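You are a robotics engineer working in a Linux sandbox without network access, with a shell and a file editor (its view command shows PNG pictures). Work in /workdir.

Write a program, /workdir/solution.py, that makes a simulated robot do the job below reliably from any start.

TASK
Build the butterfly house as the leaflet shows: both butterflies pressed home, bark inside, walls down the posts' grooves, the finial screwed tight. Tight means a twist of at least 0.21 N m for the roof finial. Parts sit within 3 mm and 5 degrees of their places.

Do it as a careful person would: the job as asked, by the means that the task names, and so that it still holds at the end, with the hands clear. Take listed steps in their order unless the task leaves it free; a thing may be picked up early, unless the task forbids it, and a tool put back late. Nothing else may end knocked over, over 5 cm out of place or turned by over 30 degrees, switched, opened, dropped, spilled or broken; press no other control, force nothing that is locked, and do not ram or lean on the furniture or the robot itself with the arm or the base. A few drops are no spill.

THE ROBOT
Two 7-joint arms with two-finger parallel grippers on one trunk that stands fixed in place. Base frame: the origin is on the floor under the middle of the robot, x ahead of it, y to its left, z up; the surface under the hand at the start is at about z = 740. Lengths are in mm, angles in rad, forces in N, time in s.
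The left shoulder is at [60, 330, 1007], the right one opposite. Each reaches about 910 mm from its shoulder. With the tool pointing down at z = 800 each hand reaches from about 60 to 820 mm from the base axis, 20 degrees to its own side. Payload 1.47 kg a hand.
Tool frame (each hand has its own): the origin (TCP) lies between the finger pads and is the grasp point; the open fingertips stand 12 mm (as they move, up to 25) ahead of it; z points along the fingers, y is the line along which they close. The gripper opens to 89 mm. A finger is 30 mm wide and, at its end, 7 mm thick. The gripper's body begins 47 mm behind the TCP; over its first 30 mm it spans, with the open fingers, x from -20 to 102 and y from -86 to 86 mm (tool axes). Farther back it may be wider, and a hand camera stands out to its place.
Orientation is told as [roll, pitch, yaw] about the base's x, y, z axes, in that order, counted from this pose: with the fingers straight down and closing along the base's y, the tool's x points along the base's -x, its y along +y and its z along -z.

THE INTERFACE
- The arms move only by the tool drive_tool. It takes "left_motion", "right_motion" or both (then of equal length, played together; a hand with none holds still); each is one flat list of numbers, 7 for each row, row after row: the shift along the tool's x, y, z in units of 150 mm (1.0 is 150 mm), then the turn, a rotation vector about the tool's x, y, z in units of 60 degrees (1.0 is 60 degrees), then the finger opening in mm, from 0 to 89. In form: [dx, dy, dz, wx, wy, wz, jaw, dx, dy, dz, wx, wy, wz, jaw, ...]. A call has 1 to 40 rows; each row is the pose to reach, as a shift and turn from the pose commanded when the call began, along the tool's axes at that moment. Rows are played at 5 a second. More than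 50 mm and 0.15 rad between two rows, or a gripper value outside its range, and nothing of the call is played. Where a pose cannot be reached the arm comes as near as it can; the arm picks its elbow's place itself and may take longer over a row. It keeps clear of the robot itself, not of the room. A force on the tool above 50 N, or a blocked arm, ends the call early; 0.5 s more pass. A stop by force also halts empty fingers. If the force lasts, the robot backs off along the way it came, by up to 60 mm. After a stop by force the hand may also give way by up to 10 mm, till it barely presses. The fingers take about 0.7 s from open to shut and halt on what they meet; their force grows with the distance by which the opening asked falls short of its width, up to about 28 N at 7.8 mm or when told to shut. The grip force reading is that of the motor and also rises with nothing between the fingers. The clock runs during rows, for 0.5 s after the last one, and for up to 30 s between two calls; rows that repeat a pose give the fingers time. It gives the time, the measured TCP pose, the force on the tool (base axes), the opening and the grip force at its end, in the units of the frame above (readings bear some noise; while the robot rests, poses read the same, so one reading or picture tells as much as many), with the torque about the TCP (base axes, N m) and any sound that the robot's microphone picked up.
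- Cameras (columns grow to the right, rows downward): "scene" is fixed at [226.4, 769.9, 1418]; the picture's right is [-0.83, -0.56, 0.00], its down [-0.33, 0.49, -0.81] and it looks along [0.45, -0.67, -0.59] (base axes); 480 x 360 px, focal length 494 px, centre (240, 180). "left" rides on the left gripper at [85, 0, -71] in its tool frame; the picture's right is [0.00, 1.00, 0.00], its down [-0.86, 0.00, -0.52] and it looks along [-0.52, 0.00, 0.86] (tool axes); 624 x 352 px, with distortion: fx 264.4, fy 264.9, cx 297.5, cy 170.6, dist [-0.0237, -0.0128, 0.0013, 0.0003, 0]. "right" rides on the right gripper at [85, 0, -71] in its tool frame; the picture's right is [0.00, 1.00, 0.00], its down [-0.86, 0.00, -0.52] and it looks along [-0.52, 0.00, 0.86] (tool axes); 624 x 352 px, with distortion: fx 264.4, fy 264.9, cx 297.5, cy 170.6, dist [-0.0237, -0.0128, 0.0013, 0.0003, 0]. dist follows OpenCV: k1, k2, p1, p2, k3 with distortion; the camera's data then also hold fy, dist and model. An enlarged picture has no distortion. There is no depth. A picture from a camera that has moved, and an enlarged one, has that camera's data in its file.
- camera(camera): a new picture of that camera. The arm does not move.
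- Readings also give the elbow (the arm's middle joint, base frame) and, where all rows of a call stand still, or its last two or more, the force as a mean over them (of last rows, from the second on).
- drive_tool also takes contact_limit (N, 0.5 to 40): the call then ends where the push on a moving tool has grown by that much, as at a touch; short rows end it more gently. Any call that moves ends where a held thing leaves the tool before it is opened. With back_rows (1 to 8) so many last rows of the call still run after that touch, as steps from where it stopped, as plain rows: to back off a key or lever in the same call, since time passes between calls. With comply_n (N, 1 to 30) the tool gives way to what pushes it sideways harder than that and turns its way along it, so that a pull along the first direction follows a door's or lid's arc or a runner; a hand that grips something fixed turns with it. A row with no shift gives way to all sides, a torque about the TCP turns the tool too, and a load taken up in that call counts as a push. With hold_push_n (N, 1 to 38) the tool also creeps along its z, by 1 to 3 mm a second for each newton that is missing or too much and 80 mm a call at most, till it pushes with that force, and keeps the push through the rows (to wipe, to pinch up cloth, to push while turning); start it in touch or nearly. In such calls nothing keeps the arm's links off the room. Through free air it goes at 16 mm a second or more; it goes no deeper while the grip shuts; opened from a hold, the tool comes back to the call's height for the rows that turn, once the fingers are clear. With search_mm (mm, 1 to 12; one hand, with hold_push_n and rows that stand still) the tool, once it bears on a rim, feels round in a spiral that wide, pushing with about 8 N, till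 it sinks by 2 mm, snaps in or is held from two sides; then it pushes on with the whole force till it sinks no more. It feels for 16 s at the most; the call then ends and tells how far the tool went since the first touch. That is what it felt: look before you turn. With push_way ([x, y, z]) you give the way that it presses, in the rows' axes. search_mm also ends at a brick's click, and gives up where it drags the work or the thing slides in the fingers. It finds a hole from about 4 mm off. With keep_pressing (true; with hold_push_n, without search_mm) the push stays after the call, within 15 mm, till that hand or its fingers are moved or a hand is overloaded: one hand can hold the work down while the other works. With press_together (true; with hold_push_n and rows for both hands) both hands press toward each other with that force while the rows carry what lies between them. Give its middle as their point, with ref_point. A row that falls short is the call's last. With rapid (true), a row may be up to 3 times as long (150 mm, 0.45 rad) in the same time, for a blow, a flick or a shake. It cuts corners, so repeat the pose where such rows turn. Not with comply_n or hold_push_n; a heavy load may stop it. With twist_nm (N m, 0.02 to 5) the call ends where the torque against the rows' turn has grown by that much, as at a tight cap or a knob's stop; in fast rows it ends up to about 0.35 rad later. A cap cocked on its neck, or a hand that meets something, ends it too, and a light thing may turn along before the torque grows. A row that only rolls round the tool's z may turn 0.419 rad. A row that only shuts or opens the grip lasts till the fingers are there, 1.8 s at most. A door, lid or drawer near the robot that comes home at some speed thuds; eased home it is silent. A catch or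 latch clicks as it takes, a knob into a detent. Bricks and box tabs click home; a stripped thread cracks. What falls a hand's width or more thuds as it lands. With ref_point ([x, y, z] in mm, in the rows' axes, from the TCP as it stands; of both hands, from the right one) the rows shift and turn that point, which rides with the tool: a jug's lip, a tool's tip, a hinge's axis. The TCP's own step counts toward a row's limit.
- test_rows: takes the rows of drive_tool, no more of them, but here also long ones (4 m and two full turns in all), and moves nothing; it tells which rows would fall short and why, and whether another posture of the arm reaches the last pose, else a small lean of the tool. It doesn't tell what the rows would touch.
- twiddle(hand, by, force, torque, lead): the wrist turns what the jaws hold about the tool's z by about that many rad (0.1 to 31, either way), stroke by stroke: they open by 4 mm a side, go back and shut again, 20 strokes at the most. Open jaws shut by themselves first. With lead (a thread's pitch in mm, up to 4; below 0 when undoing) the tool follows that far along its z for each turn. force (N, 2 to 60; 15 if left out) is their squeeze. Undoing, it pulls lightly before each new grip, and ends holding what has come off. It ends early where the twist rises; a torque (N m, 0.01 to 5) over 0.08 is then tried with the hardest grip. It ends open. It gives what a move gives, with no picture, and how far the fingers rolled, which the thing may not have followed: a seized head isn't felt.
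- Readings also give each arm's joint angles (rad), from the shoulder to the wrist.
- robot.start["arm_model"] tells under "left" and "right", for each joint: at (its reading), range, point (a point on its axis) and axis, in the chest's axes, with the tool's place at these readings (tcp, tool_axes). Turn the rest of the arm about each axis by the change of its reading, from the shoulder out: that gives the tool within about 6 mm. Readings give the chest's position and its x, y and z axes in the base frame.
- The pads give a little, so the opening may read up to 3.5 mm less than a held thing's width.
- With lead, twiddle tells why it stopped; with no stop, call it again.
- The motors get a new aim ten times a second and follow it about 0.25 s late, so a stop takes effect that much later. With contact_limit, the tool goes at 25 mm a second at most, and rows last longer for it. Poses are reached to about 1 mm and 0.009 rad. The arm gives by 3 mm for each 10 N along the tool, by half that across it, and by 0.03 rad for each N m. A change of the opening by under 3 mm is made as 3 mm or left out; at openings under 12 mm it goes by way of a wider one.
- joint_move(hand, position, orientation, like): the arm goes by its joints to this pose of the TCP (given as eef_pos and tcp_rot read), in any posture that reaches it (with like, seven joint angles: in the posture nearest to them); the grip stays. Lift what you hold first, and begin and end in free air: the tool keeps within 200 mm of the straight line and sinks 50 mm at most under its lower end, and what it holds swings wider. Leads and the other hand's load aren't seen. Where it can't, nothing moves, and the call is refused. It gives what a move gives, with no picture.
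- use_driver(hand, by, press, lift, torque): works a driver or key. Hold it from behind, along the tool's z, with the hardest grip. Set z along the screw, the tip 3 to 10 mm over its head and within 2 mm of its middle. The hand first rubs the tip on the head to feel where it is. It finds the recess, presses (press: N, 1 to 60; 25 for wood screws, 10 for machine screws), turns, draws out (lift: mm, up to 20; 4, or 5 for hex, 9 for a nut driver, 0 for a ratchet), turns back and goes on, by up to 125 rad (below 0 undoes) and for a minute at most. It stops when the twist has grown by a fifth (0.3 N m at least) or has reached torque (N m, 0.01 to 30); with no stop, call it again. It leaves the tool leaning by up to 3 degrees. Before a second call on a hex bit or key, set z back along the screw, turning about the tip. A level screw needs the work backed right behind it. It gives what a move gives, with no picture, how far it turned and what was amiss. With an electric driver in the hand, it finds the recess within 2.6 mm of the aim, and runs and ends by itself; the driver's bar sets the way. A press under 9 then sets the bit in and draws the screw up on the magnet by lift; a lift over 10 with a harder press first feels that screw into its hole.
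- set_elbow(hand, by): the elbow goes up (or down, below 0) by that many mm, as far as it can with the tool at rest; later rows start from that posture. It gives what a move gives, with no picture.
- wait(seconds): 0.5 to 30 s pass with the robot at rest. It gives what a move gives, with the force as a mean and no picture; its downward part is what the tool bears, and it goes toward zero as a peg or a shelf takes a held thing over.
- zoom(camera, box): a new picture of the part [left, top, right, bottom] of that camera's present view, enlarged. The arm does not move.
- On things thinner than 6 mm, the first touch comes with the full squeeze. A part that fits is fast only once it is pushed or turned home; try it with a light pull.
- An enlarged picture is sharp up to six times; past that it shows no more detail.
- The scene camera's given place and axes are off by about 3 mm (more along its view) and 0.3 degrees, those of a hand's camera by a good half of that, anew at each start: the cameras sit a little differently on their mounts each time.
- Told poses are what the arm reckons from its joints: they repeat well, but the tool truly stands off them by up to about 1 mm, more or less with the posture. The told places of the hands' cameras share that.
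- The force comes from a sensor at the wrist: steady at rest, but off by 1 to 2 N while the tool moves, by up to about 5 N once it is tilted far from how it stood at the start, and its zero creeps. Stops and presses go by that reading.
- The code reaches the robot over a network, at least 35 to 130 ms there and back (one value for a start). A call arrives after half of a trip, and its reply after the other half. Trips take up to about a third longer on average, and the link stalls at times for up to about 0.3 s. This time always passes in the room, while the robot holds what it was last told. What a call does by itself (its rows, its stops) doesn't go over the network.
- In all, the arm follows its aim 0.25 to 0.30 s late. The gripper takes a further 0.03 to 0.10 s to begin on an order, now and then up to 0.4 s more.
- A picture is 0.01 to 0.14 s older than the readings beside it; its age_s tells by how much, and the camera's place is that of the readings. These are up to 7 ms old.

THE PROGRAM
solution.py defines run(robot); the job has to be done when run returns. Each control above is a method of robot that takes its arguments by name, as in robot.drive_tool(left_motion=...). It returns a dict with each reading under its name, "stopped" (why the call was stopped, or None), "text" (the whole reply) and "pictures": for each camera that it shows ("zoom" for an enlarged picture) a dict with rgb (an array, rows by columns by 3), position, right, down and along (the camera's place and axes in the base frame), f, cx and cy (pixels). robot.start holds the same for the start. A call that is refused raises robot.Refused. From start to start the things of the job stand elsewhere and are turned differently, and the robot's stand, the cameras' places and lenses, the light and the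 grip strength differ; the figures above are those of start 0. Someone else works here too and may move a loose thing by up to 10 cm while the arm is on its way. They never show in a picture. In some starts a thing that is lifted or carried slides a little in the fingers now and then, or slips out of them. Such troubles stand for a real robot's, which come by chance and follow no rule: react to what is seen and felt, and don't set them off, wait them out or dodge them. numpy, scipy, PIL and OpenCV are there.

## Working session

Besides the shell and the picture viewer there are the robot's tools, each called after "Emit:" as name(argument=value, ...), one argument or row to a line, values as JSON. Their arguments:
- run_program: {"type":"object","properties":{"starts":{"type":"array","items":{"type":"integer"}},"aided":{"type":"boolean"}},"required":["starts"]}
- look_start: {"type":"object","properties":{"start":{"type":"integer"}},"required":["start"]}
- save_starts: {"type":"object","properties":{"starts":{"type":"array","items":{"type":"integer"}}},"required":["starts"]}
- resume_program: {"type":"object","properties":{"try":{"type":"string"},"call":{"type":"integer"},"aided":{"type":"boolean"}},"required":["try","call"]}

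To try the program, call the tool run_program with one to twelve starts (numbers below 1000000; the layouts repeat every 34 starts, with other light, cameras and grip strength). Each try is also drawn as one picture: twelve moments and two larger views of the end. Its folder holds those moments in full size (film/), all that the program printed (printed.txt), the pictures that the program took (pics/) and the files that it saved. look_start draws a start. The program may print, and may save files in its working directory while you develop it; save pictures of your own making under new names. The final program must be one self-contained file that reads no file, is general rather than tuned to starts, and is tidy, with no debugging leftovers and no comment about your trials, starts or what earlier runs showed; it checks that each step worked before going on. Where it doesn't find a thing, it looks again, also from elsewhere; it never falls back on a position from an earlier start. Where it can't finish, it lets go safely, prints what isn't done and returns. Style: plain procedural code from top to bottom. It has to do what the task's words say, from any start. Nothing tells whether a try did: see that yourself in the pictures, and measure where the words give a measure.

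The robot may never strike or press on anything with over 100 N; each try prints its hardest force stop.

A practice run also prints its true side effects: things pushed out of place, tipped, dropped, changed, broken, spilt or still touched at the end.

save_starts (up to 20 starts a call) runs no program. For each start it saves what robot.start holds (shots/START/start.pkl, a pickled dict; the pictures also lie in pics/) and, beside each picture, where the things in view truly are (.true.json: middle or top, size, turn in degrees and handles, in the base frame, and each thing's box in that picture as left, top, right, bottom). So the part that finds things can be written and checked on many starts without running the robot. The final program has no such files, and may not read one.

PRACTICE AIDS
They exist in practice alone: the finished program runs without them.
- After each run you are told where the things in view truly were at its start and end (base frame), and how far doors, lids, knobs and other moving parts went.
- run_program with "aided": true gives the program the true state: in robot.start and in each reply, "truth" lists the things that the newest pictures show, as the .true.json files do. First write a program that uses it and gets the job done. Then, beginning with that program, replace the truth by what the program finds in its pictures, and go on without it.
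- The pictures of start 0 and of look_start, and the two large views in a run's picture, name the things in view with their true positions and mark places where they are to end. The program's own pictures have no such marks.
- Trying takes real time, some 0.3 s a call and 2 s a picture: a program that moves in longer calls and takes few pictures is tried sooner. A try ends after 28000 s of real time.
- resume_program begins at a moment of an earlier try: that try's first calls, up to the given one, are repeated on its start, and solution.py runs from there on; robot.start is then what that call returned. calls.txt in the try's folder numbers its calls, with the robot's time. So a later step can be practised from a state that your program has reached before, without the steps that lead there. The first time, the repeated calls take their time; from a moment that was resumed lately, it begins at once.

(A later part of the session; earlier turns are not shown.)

```bash
cd /workdir; tail -16 src/a_shapes.py; head -12 src/b_arms.py; cat src/c_fit.py src/d_robot.py
```

```text
    R = rot(X * tilt * DEG) @ rot(Z * roll * DEG)
    middle = R @ SHAPES[kind]["middle"]
    return pose((-middle[0], -middle[1], -(SHAPES[kind]["corners"] @ R.T)[:, 2].min()), R)


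def upended(kind, T):
    return T @ turned(np.eye(4), Y * np.pi, SHAPES[kind]["middle"])


def alike(kind, T, other):
    """Of the poses that are as good as T, the one nearest to another pose."""
    if kind in ("bark", "back wall") and T[:3, 2] @ other[:3, 2] < 0:
        T = upended(kind, T)
    step = 360 / SYMMETRY.get(kind, 1) if SYMMETRY.get(kind, 1) <= 4 else 0.1
    R = (inv(T) @ other)[:2, :2]
    return T @ yawed(round(np.arctan2(R[1, 0] - R[0, 1], R.trace()) / DEG / step) * step)


# ---------------------------------------------------------------- the arms and the room that they need

TABLE = 740.0
LEAFLET = 868.0
SHOULDER = {"left": np.array([60, 330, 1007.0]), "right": np.array([60, -330, 1007.0])}
SIDE = {"left": 1, "right": -1}
SIGNS = {"left": np.array([-1, 1, -1, 1, -1, 1, -1.0]), "right": np.ones(7)}
LOWEST = np.array([-3.054, -2.024, -3.054, 0.5, -3.054, -1.658, -3.054])
HIGHEST = np.array([3.054, 2.059, 3.054, 3.0, 3.054, 2.4, 3.054])
UPPER_ARM, FOREARM, WRIST = np.array([[52.5, 0, 293], [-77.5, 0, 342.5], [-76, 0, 97]])


# ---------------------------------------------------------------- fitting a model to the edges in pictures

FINEST = 0.17


def project(view, points):
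    """Pixels and depths of points."""
    d = at(view["from base"], points)
    depth = np.maximum(d[..., 2], 1.0)
    return d[..., :2] / depth[..., None] * view["f"] + view["centre"], d[..., 2]


def in_picture(view, pixels, border=0):
    height, width = view["rgb"].shape[:2]
    return (pixels >= border).all(-1) & (pixels[..., 0] <= width - 1 - border) & (pixels[..., 1] <= height - 1 - border)


def hidden(points, eye, blockers):
    """Which points have a solid between them and the eye. A blocker is (solids, pose, how far it is widened)."""
    covered = np.zeros(len(points), bool)
    for solids, T, widen in blockers:
        start, end = at(inv(T), points), at(inv(T), eye)
        way = end - start
        for piece in solids:
            middle = (piece["low"] + piece["high"]) / 2
            nearest = np.clip(((middle - start) * way).sum(1) / (way * way).sum(1), 0, 1)
            near = ~covered & (norm(start + nearest[:, None] * way - middle) < norm(piece["high"] - middle) + widen + 1)
            if near.any():
                planes = piece["planes"]
                offset = start[near] @ planes[:, :3].T + planes[:, 3] - widen
                rate = way[near] @ planes[:, :3].T
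                t = -offset / np.where(np.abs(rate) < 1e-9, 1e-9, rate)
                enter, leave = np.where(rate <= -1e-9, t, 0).max(1), np.where(rate > -1e-9, t, 1).min(1)
                covered[near] = np.maximum(enter, 0) < np.minimum(leave, 1)
    return covered


def visible_edges(model, T, view, blockers, most=350):
    """Edge points that a view should show: their places, pixels, normals in the picture and lengths.

    Lengths in the picture count in steps of one pixel, or of FINEST mm where that is more; a normal is one step long."""
    eye = view["eye"]
    sight = at(inv(T), eye) - model["edge"]
    outline = ((sight * model["n1"]).sum(1) > 0) != ((sight * model["n2"]).sum(1) > 0)
    use = outline | ~model["smooth"]
    points = at(T, model["edge"][use])
    pixels, depth = project(view, points)
    step = np.maximum(1, FINEST * view["f"] / depth.clip(30))
    along = project(view, at(T, (model["edge"] + model["along"])[use]))[0] - pixels
    length = norm(along) / step * ((depth > 30) & in_picture(view, pixels, 4))
    spacing = max(3.0, length.sum() / (2 * most))
    count = np.diff(np.floor(np.cumsum(np.r_[0, length]) / spacing))
    index = np.flatnonzero(count)
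    index = index[~hidden(points[index], eye, [(model["solids"], T, -0.12)] + blockers)]
    normals = unit(along[index]) @ np.array([[0, 1], [-1, 0]]) * step[index, None]
    return points[index], pixels[index], normals, count[index] * spacing


def pixel_rates(view, points, normals, about):
    """How far each point moves along its normal in the picture for a shift and a turn about a point."""
    d, normals = at(view["from base"], points), normals / norm(normals)[:, None] ** 2
    rate = np.c_[normals, -(normals * d[:, :2]).sum(1) / d[:, 2]] * (view["f"] / d[:, 2:]) @ view["from base"][:3, :3]
    return np.c_[rate, np.cross(points - about, rate)]


def edge_peaks(view, pixels, normals, reach):
    """The changes of colour met along each normal: their offsets in steps and their strengths (0 to 1)."""
    offsets = np.arange(-reach - 2, reach + 3, dtype=float)
    line = pixels[:, None] + offsets[:, None] * normals[:, None]
    across = (normals @ np.array([[0, 1], [-1, 0]]))[:, None]
    profile = sum(cv2.remap(view["smooth"], (line + k * across).astype(np.float32), None, cv2.INTER_LINEAR,
                            borderMode=cv2.BORDER_REPLICATE) for k in (-1.5, 0, 1.5)) / 3
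    slope = norm(profile[:, 2:] - profile[:, :-2]) / 2
    before, here, after = slope[:, :-2], slope[:, 1:-1], slope[:, 2:]
    contrast = here / (1.5 + 0.018 * profile[:, 2:-2].mean(-1))
    strength = contrast ** 2 / (1 + contrast ** 2) * ((here > before) & (here >= after))
    for k in (2, 3):
        wider = np.pad(here, ((0, 0), (k, k)))
        strength *= here > 0.3 * np.maximum(wider[:, :-2 * k], wider[:, 2 * k:])
    where = offsets[2:-2] + 0.5 * (after - before) / np.maximum(2 * here - before - after, 1e-6) * (strength > 0)
    best = np.argsort(-strength, axis=1)[:, :min(8, reach + 1)]
    return np.take_along_axis(where, best, 1), np.take_along_axis(strength, best, 1)


def doubt(shift, tilt, yaw, height=None):
    """Standard errors of a pose in the base's axes (mm and degrees), as a matrix."""
    return np.diag([shift, shift, shift if height is None else height, tilt * DEG, tilt * DEG, yaw * DEG])


def search_edges(rates, where, strength, weight, start, spread):
    """A random search, narrowing down, for the step that brings the most edge points onto peaks."""
    centre, root = start, np.eye(len(start)) * spread
    reach = int(np.abs(where).max()) + 2
    grid = np.arange(-reach, reach + 0.1, 0.5)
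    rows = np.arange(len(rates))[:, None]
    for _ in range(7):
        blur = np.clip(0.35 * np.median(norm(rates @ root)), 1.2, 6)
        table = (strength[..., None] * np.exp(-0.5 * ((where[..., None] - grid) / blur) ** 2)).max(1)
        table = (table - table.mean(1, keepdims=True) * min(1, reach / blur / 8)) * weight[:, None]
        tries = centre + RNG.normal(size=(700, len(start))) @ root.T
        tries[0] = centre
        cell = np.clip(np.rint((rates @ (tries - start).T + reach) * 2).astype(int), 0, len(grid) - 1)
        score = table[rows, cell].sum(0) / weight.sum() - 0.004 * (tries ** 2).sum(1)
        elite = tries[np.argsort(-score)[:40]]
        centre = elite[:10].mean(0)
        root = np.linalg.cholesky((elite - centre).T @ (elite - centre) / 40 + 1e-8 * np.eye(len(start)))
    return centre


def settle(rates, where, strength, weight, start, states, blurs):
    """Draws each state's edge points onto their nearest peaks. Returns the states, their information and their matches."""
    for blur in blurs:
        miss = where - ((states - start) @ rates.T)[..., None]
        likely = strength * np.exp(-0.5 * (miss / blur) ** 2)
        miss = np.take_along_axis(miss, likely.argmax(2)[..., None], 2)[..., 0]
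        trust = likely.max(2) * weight / 12
        information = (trust[:, None] * rates.T) @ rates + np.eye(len(start))
        states = states + np.linalg.solve(information, ((trust * miss) @ rates - states)[..., None])[..., 0]
    miss = where - ((states - start) @ rates.T)[..., None]
    return states, information, (strength * np.exp(-0.5 * (miss / 1.2) ** 2)).max(2) @ weight / weight.sum()


def hop(rates, where, strength, weight, start, centre):
    """The best of the states that are met along the least certain directions."""
    loose = np.linalg.eigh((rates.T * weight) @ rates)[1][:, :2].T
    tries = np.r_[[start], centre + np.multiply.outer(np.linspace(-2.4, 2.4, 21), loose).reshape(-1, len(start))]
    states, _, matches = settle(rates, where, strength, weight, start, tries, (4, 2.5, 1.5, 1.2))
    return states[(matches - 0.004 * (states ** 2).sum(1)).argmax()]


def fit_edges(model, T0, errors, views, blockers, about=None, searches=1):
    """The pose near T0, within its standard errors, at which the model's edges lie on those in the views.

    Views from other arm postures than the last one's get a small shift of their own. Returns the pose, the share
    of the edges found, and the standard errors that remain."""
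    about = at(T0, model["middle"]) if about is None else about
    stands = [s for s in dict.fromkeys(v["stand"] for v in views) if s != views[-1]["stand"]]
    state = np.zeros(6 + 3 * len(stands))
    result = dict(pose=T0, match=0.0, errors=errors, about=about, length=0.0)
    stages = [1.0, 0.5][:searches] + [None, None]
    for number, spread in enumerate(stages):
        step = errors @ state[:6]
        T = shifted(turned(T0, step[3:], about), step[:3])
        rates, where, strength, weight = [], [], [], []
        for view in views:
            own = slice(6 + 3 * stands.index(view["stand"]), 9 + 3 * stands.index(view["stand"])) \
                if view["stand"] in stands else None
            slack = np.hypot(0.6, 0.003 * norm(view["eye"] - about))
            nudge = slack * state[own] if own else np.zeros(3)
            points, pixels, normals, length = visible_edges(model, shifted(T, nudge), view, blockers + view["blockers"])
            if len(points) < 5:
                continue
            rate = pixel_rates(view, points, normals, about + step[:3])
            full = np.zeros((len(points), len(state)))
            full[:, :6] = rate @ errors
            if own:
                full[:, own] = slack * rate[:, :3]
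            reach = int(np.clip(2.5 * spread * np.percentile(norm(full), 80), 7, 70)) if spread else 7
            peaks = edge_peaks(view, pixels, normals, reach)
            for store, value in zip((rates, where, strength, weight), (full, *peaks, length)):
                store.append(value)
        if not rates:
            return result
        rates, where, strength, weight = map(np.concatenate, (rates, where, strength, weight))
        start = state
        if spread:
            few = [values[::1 + len(rates) // 400] for values in (rates, where, strength, weight)]
            state = hop(*few, start, search_edges(*few, start, spread))
        blurs = (2.0, 1.5, 1.2, 1.0) if number < len(stages) - 1 else (1.0, 0.8, 0.7, 0.7)
        (state,), (information,), (match,) = settle(rates, where, strength, weight, start, state[None], blurs)
    step = errors @ state[:6]
    left = errors @ np.linalg.cholesky(np.linalg.inv(information)[:6, :6])
    return dict(pose=shifted(turned(T0, step[3:], about), step[:3]), match=match, errors=left, about=about + step[:3],
                length=weight.sum())


def error_at(fit, point):
    """The standard error of a fit at a point, along the base's axes."""
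    return norm(fit["errors"][:3] + np.cross(fit["errors"][3:].T, point - fit["about"]).T)


def make_view(picture, stand, correction=(0, 0, 0)):
    """A picture with its camera's pose; the correction is a shift of the camera along its own axes."""
    axes = np.array([picture["right"], picture["down"], picture["along"]], float).T
    axes = Rotation.from_matrix(axes).as_matrix()
    eye = picture["position"] + axes @ correction
    rgb = np.asarray(picture["rgb"])
    return dict(rgb=rgb, smooth=cv2.GaussianBlur(rgb.astype(np.float32), (0, 0), 0.7), f=picture["f"], stand=stand,
                centre=np.array([picture["cx"], picture["cy"]]) - 0.5, eye=eye, blockers=[],
                **{"from base": inv(pose(eye, axes))})


# ---------------------------------------------------------------- moving and looking

OTHER = {"left": "right", "right": "left"}
ABOVE_ALL = TABLE + 270


class Trouble(Exception):
    """A step did not go as meant."""


def order(control, **arguments):
    try:
        reply = getattr(NOW["robot"], control)(**arguments)
    except NOW["robot"].Refused as refusal:
        raise Trouble(f"{control} was refused: {refusal}")
    NOW["read"].update(reply)
    NOW["heard"] += str(reply.get("heard", ""))
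    NOW["at rest"] = control in ("wait", "zoom")
    return reply


def rest():
    """Lets the arms come to rest, before they look or measure."""
    if not NOW["at rest"]:
        order("wait", seconds=0.5)


def reading(hand, name):
    return np.array(NOW["read"][f"{hand}_{name}"], float)


def tool(hand):
    return pose(reading(hand, "eef_pos"), Rotation.from_euler("xyz", reading(hand, "tcp_rot")).as_matrix() @ DOWN)


def play(hand, poses, **options):
    """Moves the tool through poses, one to a row. Tells whether it got to the last one without a stop."""
    for first in range(0, len(poses), 20):
        part = poses[first:first + 20]
        steps = [inv(NOW["aim"][hand]) @ T for T in part]
        rows = [float(v) for step in steps for v in (*step[:3, 3] / 150, *rotvec(step) / (60 * DEG), NOW["gap"][hand])]
        reply = order("drive_tool", **{hand + "_motion": rows}, **options)
        distance, angle = apart(tool(hand), part[-1])
        if reply["stopped"] or distance > 3.5 or angle > 2 or "hold_push_n" in options:
            NOW["aim"][hand] = tool(hand)
            return False
        NOW["aim"][hand] = part[-1]
    return True


def glide(hand, goal, speed=120, **options):
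    """Moves the tool straight to a pose. Tells whether it got there without a stop."""
    start = NOW["aim"][hand]
    step = inv(start) @ goal
    count = int(max(norm(step[:3, 3]) / (speed / 5), norm(rotvec(step)) / 0.12)) + 1
    return play(hand, [start @ pose(step[:3, 3] * k / count, rot(rotvec(step) * k / count)) for k in range(1, count + 1)],
                **options)


def steer(hand, goal, **options):
    """Moves the tool so that it will read this pose."""
    return glide(hand, goal @ inv(tool(hand)) @ NOW["aim"][hand], **options)


def set_gap(hand, gap):
    NOW["gap"][hand] = gap
    order("drive_tool", **{hand + "_motion": [0.0] * 6 + [float(gap)]})


def load_balls(thing, grip, down):
    """The balls of a held thing in the tool's frame: as it is held, and as it would hang after a slide or a swing."""
    balls = np.concatenate([part_balls(thing["kind"])] + [placed(t["seat"], part_balls(t["kind"])) for t in members(thing)])
    loose = [shifted(grip, 15 * down)]
    if thing["kind"] == "floor":
        loose += [turned(grip @ yawed(spun), swung * DEG * Y, 12 * Z) for swung, spun in ((7, 7), (-7, -7))]
    return [placed(grip, balls), np.concatenate([placed(T, balls) for T in loose])]


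def rider_groups(hand):
    """The balls that ride on a tool: the gripper's and those of its load."""
    thing = load(hand)
    return [gripper_balls(round(float(reading(hand, "finger_gap")) / 4) * 4, True)] \
        + (load_balls(thing, thing["grip"], -tool(hand)[2, :3]) if thing else [])


def riders(hand, groups=3):
    return np.concatenate(rider_groups(hand)[:groups])


def sway_of(thing):
    """By how many degrees a thing may tilt on its way."""
    return 10 if members(thing) else 12 if thing["kind"] == "floor" else 40


def arm_at(hand, q):
    """An arm in a posture, as things that the other one has to keep clear of."""
    frames = forward(hand, q)
    return [dict(kind=kind, pose=frames[k]) for kind, k in (("hand", 7), ("wrist", 7), ("forearm", 4))]


def arm_things(hand):
    """The same for an arm as it stands, with its load."""
    thing = load(hand)
    return arm_at(hand, reading(hand, "joint angles")) + ([dict(thing, pose=tool(hand) @ thing["grip"])] if thing else [])


def within_range(balls, thing):
    """Which balls could meet a thing if someone had moved it."""
    near = np.zeros(balls.shape[:-1], bool)
    for piece in SHAPES[thing["kind"]]["solids"]:
        points = at(thing["pose"], piece["points"])
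        centre = points[:, :2].mean(0)
        near |= (norm(balls[..., :2] - centre) < norm(points[:, :2] - centre).max() + 100) \
            & (balls[..., 2] - balls[..., 3] < points[:, 2].max() + 10)
    return near


def swing(hand, q):
    """Takes an arm to a posture by its joints. Tells whether it got there."""
    T = forward(hand, q)[7]
    reply = order("joint_move", hand=hand, position=T[:3, 3].tolist(), like=q.tolist(),
                  orientation=Rotation.from_matrix(T[:3, :3] @ DOWN).as_euler("xyz").tolist())
    arrived = not reply["stopped"] and apart(tool(hand), T)[0] < 5
    NOW["aim"][hand] = T if arrived else tool(hand)
    return arrived


def travel(hand, goal):
    """Takes an arm to a posture, around whatever stands in the way.

    In free air an empty hand goes by its joints. Near things it first makes sure that they still stand there, and
    it feels its way down."""
    things = [t for t in obstacles() if t["kind"] != "leaflet"]
    unknown = [dict(kind="haze", pose=np.eye(4))] if lost() and lowest(hand) > ABOVE_ALL - 15 else []
    way = find_way(hand, reading(hand, "joint angles"), goal, rider_groups(hand), obstacles() + arm_things(OTHER[hand]) + unknown,
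                   load(hand) and sway_of(load(hand)))
    if way is None:
        raise Trouble("there is no free way")
    for a, b in zip(way, way[1:]):
        tools = forward(hand, np.linspace(a, b, 21))[7]
        count = int(20 * max(max(d / 24, angle / 6) for d, angle in map(apart, tools, tools[1:]))) + 1
        Q = np.linspace(a, b, count + 1)
        tools = forward(hand, Q)[7]
        balls = placed(tools, riders(hand))
        near = np.array([within_range(balls[1:], t) for t in things] + [balls[1:, :, 2] < TABLE + 50])
        sinking = ((balls[:-1, :, 2] - balls[1:, :, 2]) * near.any(0)).max(1) > 3
        care = np.where(sinking, 2, near.any((0, 2)) | bool(load(hand)))
        for level, run in itertools.groupby(range(count), care.__getitem__):
            run = list(run)
            for part in np.array_split(run, len(run) // 9 + 1 if level else int(np.abs(b - a).max() * len(run) / count / 1.7) + 1):
                if norm(tools[part[-1] + 1, :2, 3] - tool(hand)[:2, 3]) > 30:
                    check_ahead(hand, [t for t, close in zip(things, near) if t["kind"] in BIG and close[part].any()])
                if not (play(hand, tools[part + 1], **dict(contact_limit=10) if level == 2 else {}) if level
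                        else swing(hand, Q[part[-1] + 1])):
                    if level == 2 and clearance(placed(tool(hand), riders(hand)), things) > 0:
                        steer(hand, tools[part[0]], speed=60)
                    raise Trouble("the arm stopped on its way")
    if np.abs(reading(hand, "joint angles") - goal).max() > 0.3 and clearance(placed(tool(hand), riders(hand)), things) > 12:
        swing(hand, goal)


def go_to(hand, T):
    way = reach(hand, [T], obstacles() + arm_things(OTHER[hand]))
    if way is None:
        raise Trouble("a pose is out of reach")
    travel(hand, way[0][0])


def lowest(hand):
    return placed(tool(hand), riders(hand, 2))[:, 2].min()


def rise(hand):
    """Takes a hand up above everything on the bench."""
    if lowest(hand) < ABOVE_ALL:
        q = follow(hand, reading(hand, "joint angles")[None], shifted(tool(hand), (ABOVE_ALL + 15 - lowest(hand)) * Z))
        if np.isfinite(q).all():
            with contextlib.suppress(Trouble):
                travel(hand, q[0])


def leaning(place, heading, lean, roll=0):
    """A tool pose that points down and leans toward a heading; with no roll the camera is on the near side."""
    return pose(place, rot(Z * heading * DEG) @ rot(-Y * lean * DEG) @ DOWN @ rot(Z * roll * DEG))


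def facing(place, point):
    """A tool pose from which the camera sees a point well above the fingers."""
    x, y, z = np.subtract(point, place)
    return leaning(place, np.arctan2(y, x) / DEG, np.clip(np.arctan2(np.hypot(x, y) + 90, -z) / DEG - 27, 0, 48))


def park(hand, watched=(570, 0, 800)):
    """Takes a hand out of the other one's way, with its camera toward a point."""
    T = facing((420, SIDE[hand] * 490, 1130), watched)
    distance, angle = apart(tool(hand), T)
    if distance > 10 or angle > 12:
        go_to(hand, T)


def arm_blockers(hand):
    return [(gripper_solids(round(float(reading(hand, "finger_gap")))), tool(hand), 2.0)] \
        + [(SHAPES[t["kind"]]["solids"], t["pose"], 0.0) for t in arm_things(hand)[1:3]]


def blockers(*but):
    """What may hide these things from a camera: the other things, wherever they stand or are held."""
    return [(SHAPES[t["kind"]]["solids"], t["pose"], -0.1 if any(t is b["base"] for b in but) else 1.0)
            for t in obstacles(*but) if t["kind"] != "leaflet"] \
        + [(SHAPES[t["kind"]]["solids"], tool(t["held"]) @ t["grip"], 2.0)
           for t in NOW["things"] if t["held"] and not any(t is b for b in but)]


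def take_view(hand, box):
    rest()
    picture = order("zoom", camera=hand, box=[float(v) for v in box])["pictures"]["zoom"]
    view = make_view(picture, (hand, *np.rint(NOW["aim"][hand][:3, 3] / 20)), NOW["mount"][hand])
    view.update(hand=hand, tool=tool(hand), gap=float(reading(hand, "finger_gap")))
    view["blockers"] = [(gripper_solids(round(view["gap"]))[:-3], view["tool"], 1.5), *arm_blockers(OTHER[hand])]
    return view


def zoom(hand, points, margin=1.2):
    """An enlarged view from a hand's camera that holds these points."""
    lens = NOW["robot"].start["pictures"][hand]
    size = np.array(lens["rgb"].shape[1::-1], float)
    rays = at(inv(tool(hand) @ CAMERA), points)
    least = min(max(1 / 12, lens["f"] / rays[:, 2].clip(10).mean() / 16), 1 / 2)
    rays = (rays[:, :2] / np.maximum(rays[:, 2:], 10)).clip((-1.3, -0.75), (1.3, 0.75))
    r2 = (rays ** 2).sum(1, keepdims=True)
    pixels = rays * (1 + lens["dist"][0] * r2 + lens["dist"][1] * r2 ** 2) * lens["f"] + (lens["cx"], lens["cy"])
    half = size * np.clip((np.ptp(pixels, axis=0) / size).max() * margin / 2, least, 1 / 2)
    middle = ((pixels.min(0) + pixels.max(0)) / 2).clip(half, size - half)
    return take_view(hand, np.r_[middle - half, middle + half])


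def mount_error(view):
    """How far a hand's camera sits off its told place, along its own axes, from the rims of the finger pads."""
    half, tip = view["gap"] / 2, tip_reach(view["gap"]) - 0.7
    pads = shape([box((-15, 13), (side * half, side * (half + 0.1)), (tip - 28, tip)) for side in (-1, 1)], step=0.5)
    x, y, z = pads["edge"].T
    rims = (np.abs(y) < half + 0.01) & ((z > tip - 0.01) | (x < -14.99))
    pads.update({key: pads[key][rims] for key in EDGE_DATA})
    fit = fit_edges(pads, view["tool"], doubt(2.5, 0.02, 0.02), [dict(view, blockers=[])], [], view["eye"], 2)
    return view["from base"][:3, :3] @ (view["tool"] - fit["pose"])[:3, 3] if fit["match"] > 0.6 else None
```

```bash
cd /workdir; cat src/e_find.py
```

```text
# ---------------------------------------------------------------- finding things

# Brightness, red less green and green less blue (logarithms, counted from the bench's wood), and their spreads.
TINTS = {"wood": (-0.08, -0.01, 0, 0.3, 0.03, 0.04), "ivory": (0.1, -0.11, -0.16, 0.35, 0.04, 0.06),
         "slate": (-0.5, -0.22, -0.25, 0.3, 0.04, 0.04), "pink": (-0.45, 0.41, -0.34, 0.3, 0.08, 0.07),
         "teal": (-0.75, -0.75, -0.12, 0.4, 0.2, 0.08), "yellow": (-0.4, 0.1, 0.9, 0.3, 0.08, 0.3),
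         "cedar": (-0.35, 0.25, 0.19, 0.25, 0.05, 0.06), "red": (-0.66, 0.87, -0.07, 0.3, 0.16, 0.08),
         "brown": (-1.2, 0.17, 0.05, 0.4, 0.09, 0.07), "copper": (-0.6, 0.52, 0.45, 0.6, 0.17, 0.22),
         "green": (-0.68, -0.7, 0.45, 0.35, 0.25, 0.17), "navy": (-0.8, -0.33, -0.7, 0.45, 0.18, 0.25),
         "black": (-1.4, -0.05, -0.1, 0.45, 0.08, 0.14)}
# How much each tint speaks for a colour that is made up of several.
MIXES = {"orange": dict(copper=1, cedar=1, black=0.5, brown=0.5, navy=-2), "black": dict(black=1, brown=0.7),
         "blue": dict(navy=1, slate=0.5, black=0.5, copper=-2, cedar=-1), "pine": dict(wood=0, ivory=0, cedar=0),
         "copper": dict(copper=1, cedar=0.7, red=0.5, brown=0.3), "brown": dict(brown=1, black=0.3),
         "ivory": dict(ivory=1, wood=-0.1)}
BEARINGS = np.array([(np.sqrt(1 - z * z) * np.cos(2.4 * k), np.sqrt(1 - z * z) * np.sin(2.4 * k), z)
                     for k, z in enumerate(np.linspace(-0.997, 0.997, 300))])
# Where the hands look from: x, y to the hand's own side, heading and lean.
STATIONS = ((575, 230, 0, 28), (500, 160, 35, 30), (640, 400, -25, 30), (690, 170, 0, 38), (480, 330, -10, 12))


def backdrop(view, known):
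    """For each pixel, the depth and the colour of what is known to be there."""
    height, width = view["rgb"].shape[:2]
    grid = np.stack(np.meshgrid(np.arange(0.5, width, 2), np.arange(0.5, height, 2)), -1)
    rays = np.dstack([(grid - view["centre"]) / view["f"], np.ones(grid.shape[:2])]) @ view["from base"][:3, :3]
    x, y, _ = (view["eye"] + rays * (TABLE - view["eye"][2]) / np.minimum(rays[..., 2:], -0.01)).transpose(2, 0, 1)
    depth, colour = np.full(x.shape, 5000.0), np.where((x > 400) & (x < LEAFLET) & (np.abs(y) < 560), "wood", "ivory").astype(object)
    for solids, T, widen in known + view["blockers"]:
        for piece in solids:
            pixels, ahead = project(view, at(T, piece["points"]))
            (left, top), (right, bottom) = (np.array([pixels.min(0) - 8, pixels.max(0) + 10]) / 2).clip(0, width).astype(int)
            patch = np.s_[top:bottom, left:right]
            if ahead.max() > 1 and rays[patch].size:
                normals = piece["planes"][:, :3] @ T[:3, :3].T
                rate = rays[patch] @ normals.T + 1e-9
                t = (1.5 - piece["planes"][:, 3] - normals @ (view["eye"] - T[:3, 3])) / rate
                enter, leave = np.where(rate < 0, t, 0).max(-1), np.where(rate > 0, t, 5000).min(-1)
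                hit = (enter < leave) & (enter < depth[patch]) & (leave > 15)
                depth[patch][hit], colour[patch][hit] = enter[hit], piece["colour"]
    return (np.repeat(np.repeat(v, 2, 0), 2, 1)[:height, :width] for v in (depth, colour))


def evidence(view, colours, known):
    """For each colour a map that is 1 where the picture shows it unlooked for and -1 where it shows the backdrop."""
    if "shares" not in view:
        log = np.log((view["smooth"] + 10) / (NOW["wood"][view["hand"]] + 10)).astype(np.float32)
        tint = np.stack([log.mean(-1), log[..., 0] - log[..., 1], log[..., 1] - log[..., 2]], -1)
        likely = {name: (1 + (((tint - np.float32(v[:3])) / np.float32(v[3:])) ** 2).sum(-1) / 6) ** -5 / np.prod(v[3:])
                  for name, v in TINTS.items()}
        total = sum(likely.values()) + 0.3
        view["shares"] = {name: value / total for name, value in likely.items()}
    depth, behind = backdrop(view, known)
    masks = {name: np.zeros(depth.shape, bool) for name in TINTS}
    for colour in set(behind[::2, ::2].ravel()):
        for name, weight in MIXES.get(colour, {colour: 1}).items():
            if name in TINTS and weight >= 0.5:
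                masks[name] |= behind == colour
    maps = []
    for colour in colours:
        mix = MIXES.get(colour, {colour: 1})
        maps.append(-0.3 + sum(share * (0.3 + np.where(masks[name], min(0, mix.get(name, -1)), mix.get(name, -0.3)))
                               for name, share in view["shares"].items()))
    return np.pad(np.array(maps), ((0, 0), (1, 1), (1, 1))), np.pad(depth, 1)


def colour_scorer(model, views, known):
    """A function that tells for poses how much of a thing's colour they account for, and how purely; and the pixels
    of its rarest colour, as rays, with the points of the model that have that colour."""
    few = slice(None, None, len(model["skin"]) // 200 + 1)
    skin, normal, area = (model[key][few] for key in ("skin", "normal", "area"))
    colours, index = np.unique(model["colour"][few], return_inverse=True)
    sights = [(view, *evidence(view, colours, known)) for view in views]
    if "bare" not in model:
        covered = hidden(np.tile(skin, (len(BEARINGS), 1)), np.repeat(BEARINGS * 2000, len(skin), 0), [(model["solids"], np.eye(4), -0.1)])
        model["bare"] = ~covered.reshape(len(BEARINGS), -1) | (BEARINGS @ normal.T < 0.02)

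    def score(poses):
        R, place = poses[:, :3, :3], poses[:, None, :3, 3]
        points, total, seen = skin @ R.transpose(0, 2, 1) + place, 0, area.sum() / 50
        for view, maps, depths in sights:
            pixels, depth = project(view, points)
            x, y = np.rint(pixels + 1).clip(0, np.array(depths.shape[::-1]) - 1).astype(int).transpose(2, 0, 1)
            toward = unit((view["eye"] - place) @ R - skin)
            weight = (toward * normal).sum(-1).clip(0) * area * (depth < depths[y, x] + 6) \
                * model["bare"][(toward.mean(1) @ BEARINGS.T).argmax(1)]
            total, seen = total + (maps[index, y, x] * weight).sum(1), seen + weight.sum(1)
        return total / (area.sum() / 4 * len(views)), total / seen

    counts = sum((maps > 0.5).sum((1, 2)) for _, maps, _ in sights) + 1e9 * (np.bincount(index) < 0.1 * len(index))
    key = np.where(counts < 8, np.inf, counts).argmin()
    rays = []
    for view, maps, _ in sights:
        pixels = np.argwhere(maps[key] > 0.5)[:, ::-1] - 1
        ways = np.c_[(pixels - view["centre"]) / view["f"], np.ones(len(pixels))] @ view["from base"][:3, :3]
        rays.append(np.c_[np.tile(view["eye"], (len(ways), 1)), ways][ways[:, 2] < -0.1])
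    return score, np.concatenate(rays), skin[index == key]


def on_rays(rays, heights):
    return rays[:, :3] + rays[:, 3:] * ((heights - rays[:, 2]) / rays[:, 5])[:, None]


def seats_for(thing):
    """The seats of racks and house that a part could be in: each with its base and its pose there."""
    seats = [(rack, T) for rack in things_of(*SEATS) for kinds, T in SEATS[rack["kind"]] if thing["kind"] in kinds]
    seats += [(things_of("floor")[0], T) for step in STEPS for kind, T, _ in step if kind == thing["kind"]]
    return [(base, T) for base, T in seats if base["pose"] is not None
            and all(t is thing or norm((t["seat"] - T)[:3, 3]) > 8 for t in members(base))]


def nearness(thing, points):
    """How near points are (0 to 1) to where a thing was lost."""
    return 0 if thing["was"] is None else np.exp(-(norm((points - thing["was"][:3, 3])[..., :2]) / 180) ** 2)


def candidates(thing, model, views, known):
    """Likely poses of a thing, the best first: its score, the pose, and whether it rests flat or in a seat."""
    kind, middle = thing["kind"], model["middle"]
    score, rays, skin = colour_scorer(model, views, known)
    poses = [base["pose"] @ T @ yawed(yaw) for base, T in seats_for(thing) for yaw in range(0, 360, 20 if kind in BUTTERFLIES else 360)]
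    found = [(score(T[None])[0][0] + 0.05, T, True) for T in poses]
    spots = on_rays(rays, TABLE + 25)
    cell, crowd = np.unique(np.rint(spots[:, :2] / model["size"] * 3), axis=0, return_inverse=True, return_counts=True)[1:]
    chance = (spots[:, 0] > 350) * (spots[:, 0] < LEAFLET - 6) * (np.abs(spots[:, 1]) < 850) \
        * np.minimum(1, 25 / crowd[cell.ravel()]) * (1 + 4 * nearness(thing, spots))
    rests = [resting(kind, *rest)[:3, :3] for rest in RESTS.get(kind, ((0, 0),))]
    classes = [([rest], True) for rest in rests] + [(rests + [np.eye(3)], False)] * (kind not in SEATS and (kind != "floor" or "grasp" in thing))
    corners = model["corners"][::len(model["corners"]) // 100 + 1]
    others = obstacles(thing, *members(thing)) * (kind not in SEATS)
    for turns, flat in classes if chance.any() else ():
        count = 1200 if flat else 3000
        tilt = RNG.normal(size=(count, 3)) * (0.5, 0.45, 0) * (RNG.random((count, 3)) < 0.7) * (not flat)
        R = spin(2, RNG.uniform(-np.pi, np.pi, count)) @ rot(tilt) @ RNG.choice(turns, count)
        height = TABLE - (R[:, 2] @ corners.T).min(1) + 20 * (RNG.random(count) < 0.3) * (not flat)
        points = np.einsum("nij,nj->ni", R, RNG.choice(skin, count))
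        tries = np.tile(np.eye(4), (count, 1, 1))
        tries[:, :3, :3] = R
        tries[:, :3, 3] = on_rays(rays[RNG.choice(len(rays), count, p=chance / chance.sum())], height + points[:, 2]) - points
        scores = score(tries)[0] - 9 * (clearance(placed(tries, np.r_[middle, 0][None]), others, 1.0, -np.inf) < 0)
        for _ in range(4):
            best = tries[scores.argmax()]
            scores[(norm(tries[:, :3, :3] @ middle + tries[:, :3, 3] - at(best, middle)) < 0.3 * model["size"])
                   & ((tries[:, :3, :3] * best[:3, :3]).sum((1, 2)) > 2.4)] = -9
            for shrink in (1, 0.6, 0.35, 0.2) if flat else (1, 0.7, 0.5, 0.35, 0.25, 0.15, 0.1):
                steps = RNG.normal(size=(80, 6)) * shrink * (np.arange(80) > 0)[:, None] \
                    * np.r_[0.08 * model["size"] * np.array([1, 1, not flat]), 0.22 * np.array([not flat, not flat, 1])]
                near = np.tile(best, (80, 1, 1))
                near[:, :3, :3] = rot(steps[:, 3:]) @ best[:3, :3]
                near[:, :3, 3] = at(best, middle) + steps[:, :3] - near[:, :3, :3] @ middle
                near[:, 2, 3] = np.maximum(near[:, 2, 3], TABLE - (near[:, 2, :3] @ corners.T).min(1))
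                rated = score(near)[0]
                best = near[rated.argmax()]
            room = clearance(placed(best, part_balls(kind)), others, 20.0, -np.inf)
            if room > -9 and (flat or room < 12) and at(best, middle)[0] < LEAFLET:
                found.append((rated.max() * (1 + 0.3 * nearness(thing, at(best, middle))) - 0.06 * (not flat), best, flat))
    return sorted(found, key=lambda c: -c[0])


def twins(kind, T):
    """The poses that look nearly the same as this one."""
    poses = [T]
    if kind in ("floor", "bark rack"):
        poses.append(T @ turned(np.eye(4), Z * np.pi, SHAPES[kind]["middle"]))
    if kind == "post rack":
        poses += [T @ pose((x, 0, 0)) for x in (-50, 50)]
    if kind == "post":
        poses += [T @ yawed(yaw) for yaw in (90, 180, 270)]
    if T[2, 2] < 0.8 and kind in ("post", "cup", "side wall", "front wall"):
        poses += [upended(kind, U) for U in poses]
    return poses


def sees(hand, point):
    x, y, z = at(inv(tool(hand) @ CAMERA), point)
    return abs(x) < z and -0.6 * z < y < 0.6 * z and not hidden(point[None], at(tool(hand), CAMERA[:3, 3]), arm_blockers(OTHER[hand]))[0]


def close_views(hand, kind, T):
    """An enlarged view of a thing and, if it is tall, one of its top."""
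    corners = SHAPES[kind]["corners"]
    views = [zoom(hand, at(T, np.r_[corners, corners + 150 * Z * (kind in SEATS)]), 1.15 + 25 / SHAPES[kind]["size"])]
    if kind in LONG:
        views.append(zoom(hand, at(T, corners[corners[:, 2] > corners[:, 2].max() - 12]), 1.7))
    return views


def loose_errors(model, T, shift):
    """Standard errors for a thing that may lie in any way: each turn moves its skin by about as much as the shift."""
    skin = model["skin"] - model["middle"]
    radii = np.sqrt((skin ** 2).sum(1).mean() - (skin ** 2).mean(0))
    return np.kron(np.eye(2), T[:3, :3]) @ np.diag(np.r_[[shift] * 3, np.minimum(shift / radii, 0.25)])


def level_errors(thing, model, T, shift):
    """Standard errors for a thing that rests flat or in a seat."""
    tilt = 0.25 if thing["kind"] in BIG else 1.5 if T[2, 2] > 0.9 or thing["kind"] not in SMALL else 4
    return doubt(shift, tilt, min(12, 130 * shift / model["size"]), 1.0)


def best_fit(fits):
    """Of rival fits, the one that accounts for most edges."""
    return max(fits, key=lambda fit: (fit["match"] - 0.3) * fit["length"] ** 0.5)


def has_its_colour(thing, T, views, known, least):
    """Whether a thing's colour is there, at least so purely and more than that of its like."""
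    family = next((kinds for kinds in (WALLS, BUTTERFLIES) if thing["kind"] in kinds), ())
    purity = {kind: colour_scorer(SHAPES[kind], views, known)[0](T[None])[1][0] for kind in {thing["kind"], *family}}
    return purity[thing["kind"]] >= max(least, *purity.values())


def base_at(thing, T):
    """The rack or house in whose seat a part is at this pose, or None."""
    for base, seat in seats_for(thing):
        off = at(inv(base["pose"] @ seat), alike(thing["kind"], T, base["pose"] @ seat)[:3, 3])
        highest = 125 if thing["kind"] in WALLS and base["kind"] == "floor" else 13
        if norm(off[:2]) < 6 and -7 < off[2] < highest and abs(T[2, 2]) > 0.98:
            return base
    return None


def settle_in(thing, T):
    """Notes a thing's pose, and the seat that it is in."""
    base = base_at(thing, T)
    seat_in(thing, base, alike(thing["kind"], T, base["pose"]) if base and T[2, 2] < 0 else T)


def fit_at(thing, model, T, flat, shift, views, known):
    """Fits a thing near a pose. A fit that floats in the air or sticks in another thing counts for less."""
    errors = level_errors(thing, model, T, shift) if flat else loose_errors(model, T, shift)
    fit = dict(fit_edges(model, T, errors, views, known, searches=2), flat=flat)
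    if thing["kind"] not in SEATS and not base_at(thing, fit["pose"]):
        others = obstacles(thing, *members(thing), *things_of("leaflet"))
        fit["match"] -= 0.025 * max(0, abs(clearance(placed(fit["pose"], part_balls(thing["kind"])), others)) - 4)
    return fit


def fit_spot(thing, model, guess, views, cameras, known):
    """The best fit of a thing about a guessed pose. The less convincing that is, the more poses are tried."""
    kind, middle, fits = thing["kind"], at(guess[1], model["middle"]), []
    for count in (6 if kind in SMALL else 2, 8, 8):
        here = [c for c in candidates(thing, model, views[:cameras], known)
                if norm(at(c[1], model["middle"]) - middle) < 0.4 * model["size"]]
        if fits:
            rivals = [(T, flat, 3 if flat else 6) for _, T, flat in here[:count] + [c for c in here if base_at(thing, c[1])][:2]]
        else:
            rivals = [(U, flat, shift) for _, T, flat in [c for c in here if c[0] > 0.7 * here[0][0]][:count] + [guess]
                      for U in twins(kind, T) for shift in (3, 8)[:1 + (kind in BIG)]]
        fits += [fit_at(thing, model, *rival, views, known) for rival in rivals]
        best = best_fit(fits)
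        if best["match"] < 0.9:
            fits += [fit_at(thing, model, U, best["flat"], 3, views, known) for U in twins(kind, best["pose"])]
            fits += [fit_at(thing, model, best["pose"], False, shift, views, known) for shift in (2, 4, 6) if kind not in BIG]
        if not 0.3 < best_fit(fits)["match"] < (0.7 if kind in SMALL else 0.8) or kind in SEATS:
            break
    return best_fit(fits)


def find(thing, views, leniency):
    """Looks for a thing in overviews from where the hands stand, and checks the likely places in enlarged views."""
    kind, model, known = thing["kind"], model_of(thing), blockers(thing, *members(thing))
    ranked = candidates(thing, model, views, known)
    for _ in range(4):
        if thing["pose"] is not None or not ranked or ranked[0][0] < 0.08:
            return
        guess, middle = ranked[0], at(ranked[0][1], model["middle"])
        ranked = [c for c in ranked if norm(at(c[1], model["middle"]) - middle) > 0.3 * model["size"]]
        hands = sorted((hand for hand in HANDS if sees(hand, middle)), key=lambda hand: -norm(tool(hand)[:3, 3] - middle))
        close = [view for hand in hands for view in close_views(hand, kind, guess[1])[:1 + (hand == hands[-1])]]
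        if close:
            fit = fit_spot(thing, model, guess, close, len(hands), known)
            if fit["match"] + leniency > (0.55 if kind in BIG else 0.63 if kind in SMALL else 0.7) and fit["length"] > 150 \
                    and has_its_colour(thing, fit["pose"], close[:len(hands)], known, 0.3 if kind in ("cup", *LONG) else -0.1):
                settle_in(thing, fit["pose"])


def check_stock(rack):
    """Looks at each part that a rack should hold, and at how it is turned."""
    hand = min(HANDS, key=lambda h: norm(at(tool(h), CAMERA[:3, 3]) - rack["pose"][:3, 3]))
    for thing in members(rack):
        kind, known = thing["kind"], blockers(thing)
        views = close_views(hand, kind, thing["pose"])
        fit = best_fit(fit_edges(SHAPES[kind], T, doubt(1.2, 1.5, 1.5, 0.7), views, known, searches=2)
                       for T in twins(kind, thing["pose"]))
        if fit["match"] > 0.45 and has_its_colour(thing, fit["pose"], views[:1], known, -0.1):
            seat_in(thing, rack, fit["pose"])
        else:
            lose(thing)


def overview(hand):
    """A view of the bench from a hand; the first one also gauges the camera and the light."""
    if hand not in NOW["gauged"] and not load(hand):
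        error = mount_error(take_view(hand, (130, 200, 470, 352)))
        if error is not None:
            NOW["mount"][hand] = error
            NOW["gauged"].add(hand)
    view = take_view(hand, (45, 0, 555, 288))
    if hand not in NOW["wood"]:
        bench = np.array(list(itertools.product(range(430, 850, 10), range(-550, 550, 10), [TABLE])))
        pixels = project(view, bench)[0]
        x, y = pixels[in_picture(view, pixels) & ~hidden(bench, view["eye"], view["blockers"])].astype(int).T
        NOW["wood"][hand] = np.median(view["smooth"][y, x], axis=0)
    return view


def is_fixed(thing):
    return thing["done"] and thing["kind"] in ("finial", *BUTTERFLIES)


def lost():
    return [t for t in NOW["things"] if t["pose"] is None and t["base"] is None and not t["held"]]


def look_for_lost():
    """Checks what is known, then looks over the bench from more and more places until every thing is found."""
    for number, (x, y, heading, lean) in enumerate(STATIONS):
        if number and not lost():
            break
        hands = [hand for hand in HANDS if not load(hand) or number > 1]
        for hand in hands:
            if not load(hand) and NOW["gap"][hand] < 89:
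                set_gap(hand, 89)
            rise(hand)
        for hand in sorted(hands, key=lambda h: SIDE[h] * tool(h)[1, 3]) * 2:
            station = leaning((x, SIDE[hand] * y, 1150), SIDE[hand] * heading, lean, 180)
            with contextlib.suppress(Trouble):
                if load(hand):
                    park(hand)
                elif apart(tool(hand), station)[0] > 10:
                    go_to(hand, station)
        views = [overview(hand) for hand in HANDS]
        for thing in NOW["things"] if number == 0 else ():
            if thing["pose"] is not None and not (thing["held"] or thing["kind"] == "leaflet" or is_fixed(thing)):
                if is_gone(thing, sorted(HANDS, key=lambda hand: norm((tool(hand) - thing["pose"])[:3, 3]))):
                    lose(thing)
        for thing in NOW["things"]:
            if any(thing is t for t in lost()):
                find(thing, views, 0.02 * number)
                if thing["kind"] in SEATS and thing["pose"] is not None:
                    check_stock(thing)
    return not lost()


# ---------------------------------------------------------------- keeping track of things

def at_rest(thing):
    """A thing's noted pose, made to agree with what it rests on; and whether it rests flat or in a seat."""
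    kind, T = thing["kind"], thing["pose"]
    if thing["base"]:
        return at_rest(thing["base"])[0] @ thing["seat"], True
    up = T[:3, :3] @ np.rint(T[2, :3])
    tilt = np.arccos(T[2, 2].clip(-1, 1)) / DEG
    square = tilt < 3 or kind in LONG and unit(up)[2] > np.cos(3 * DEG) and norm(up) < 1.1
    U = turned(T, np.cross(up, Z), at(T, SHAPES[kind]["middle"] * (tilt >= 3))) if square else T
    height = at(U, SHAPES[kind]["corners"])[:, 2].min() - TABLE
    if abs(height) < 4 + square and (square or kind in SMALL and any(abs(tilt - rest[0]) < 4 for rest in RESTS[kind])):
        return shifted(U, -height * Z), True
    return T, False


def fit_anew(thing, views, shifts):
    """The best fit of a thing near its noted pose, of those that are tried with these standard errors."""
    model, known = model_of(thing), blockers(thing, *members(thing))
    T, flat = at_rest(thing)
    fits = []
    for shift in shifts:
        if not fits or fits[0]["match"] < 0.8:
            errors = level_errors(thing, model, T, shift) if flat else loose_errors(model, T, shift)
            fits.append(fit_edges(model, T, errors, views, known, searches=2))
    return max(fits, key=lambda fit: fit["match"] + 0.03 * (fit is fits[0]))


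def refit(thing, views):
    """Notes a thing's pose anew. Tells whether it is there."""
    fit = fit_anew(thing, views, (2, 6))
    if fit["match"] > 0.5:
        seat_in(thing, thing["base"], fit["pose"])
    return fit["match"] > 0.5


def is_gone(thing, hands):
    """Whether a thing has left its noted place, as far as these hands can see. A small shift is just noted."""
    gone = False
    for hand in hands:
        if sees(hand, at(thing["pose"], SHAPES[thing["kind"]]["skin"].mean(0))):
            fit = fit_anew(thing, close_views(hand, thing["kind"], thing["pose"])[:1], (3,))
            if fit["length"] > 200 and fit["match"] > 0.5:
                if not thing["base"] and apart(fit["pose"], thing["pose"])[0] > 6:
                    set_pose(thing, fit["pose"])
                return False
            gone = gone or fit["length"] > 300 and fit["match"] < (0.3 if thing["base"] else 0.45)
    return gone


def check_ahead(hand, things):
    for thing in things:
        if is_gone(thing, (OTHER[hand], hand)):
            lose(thing)
            raise Trouble(f"the {thing['kind']} is not where it was")
```

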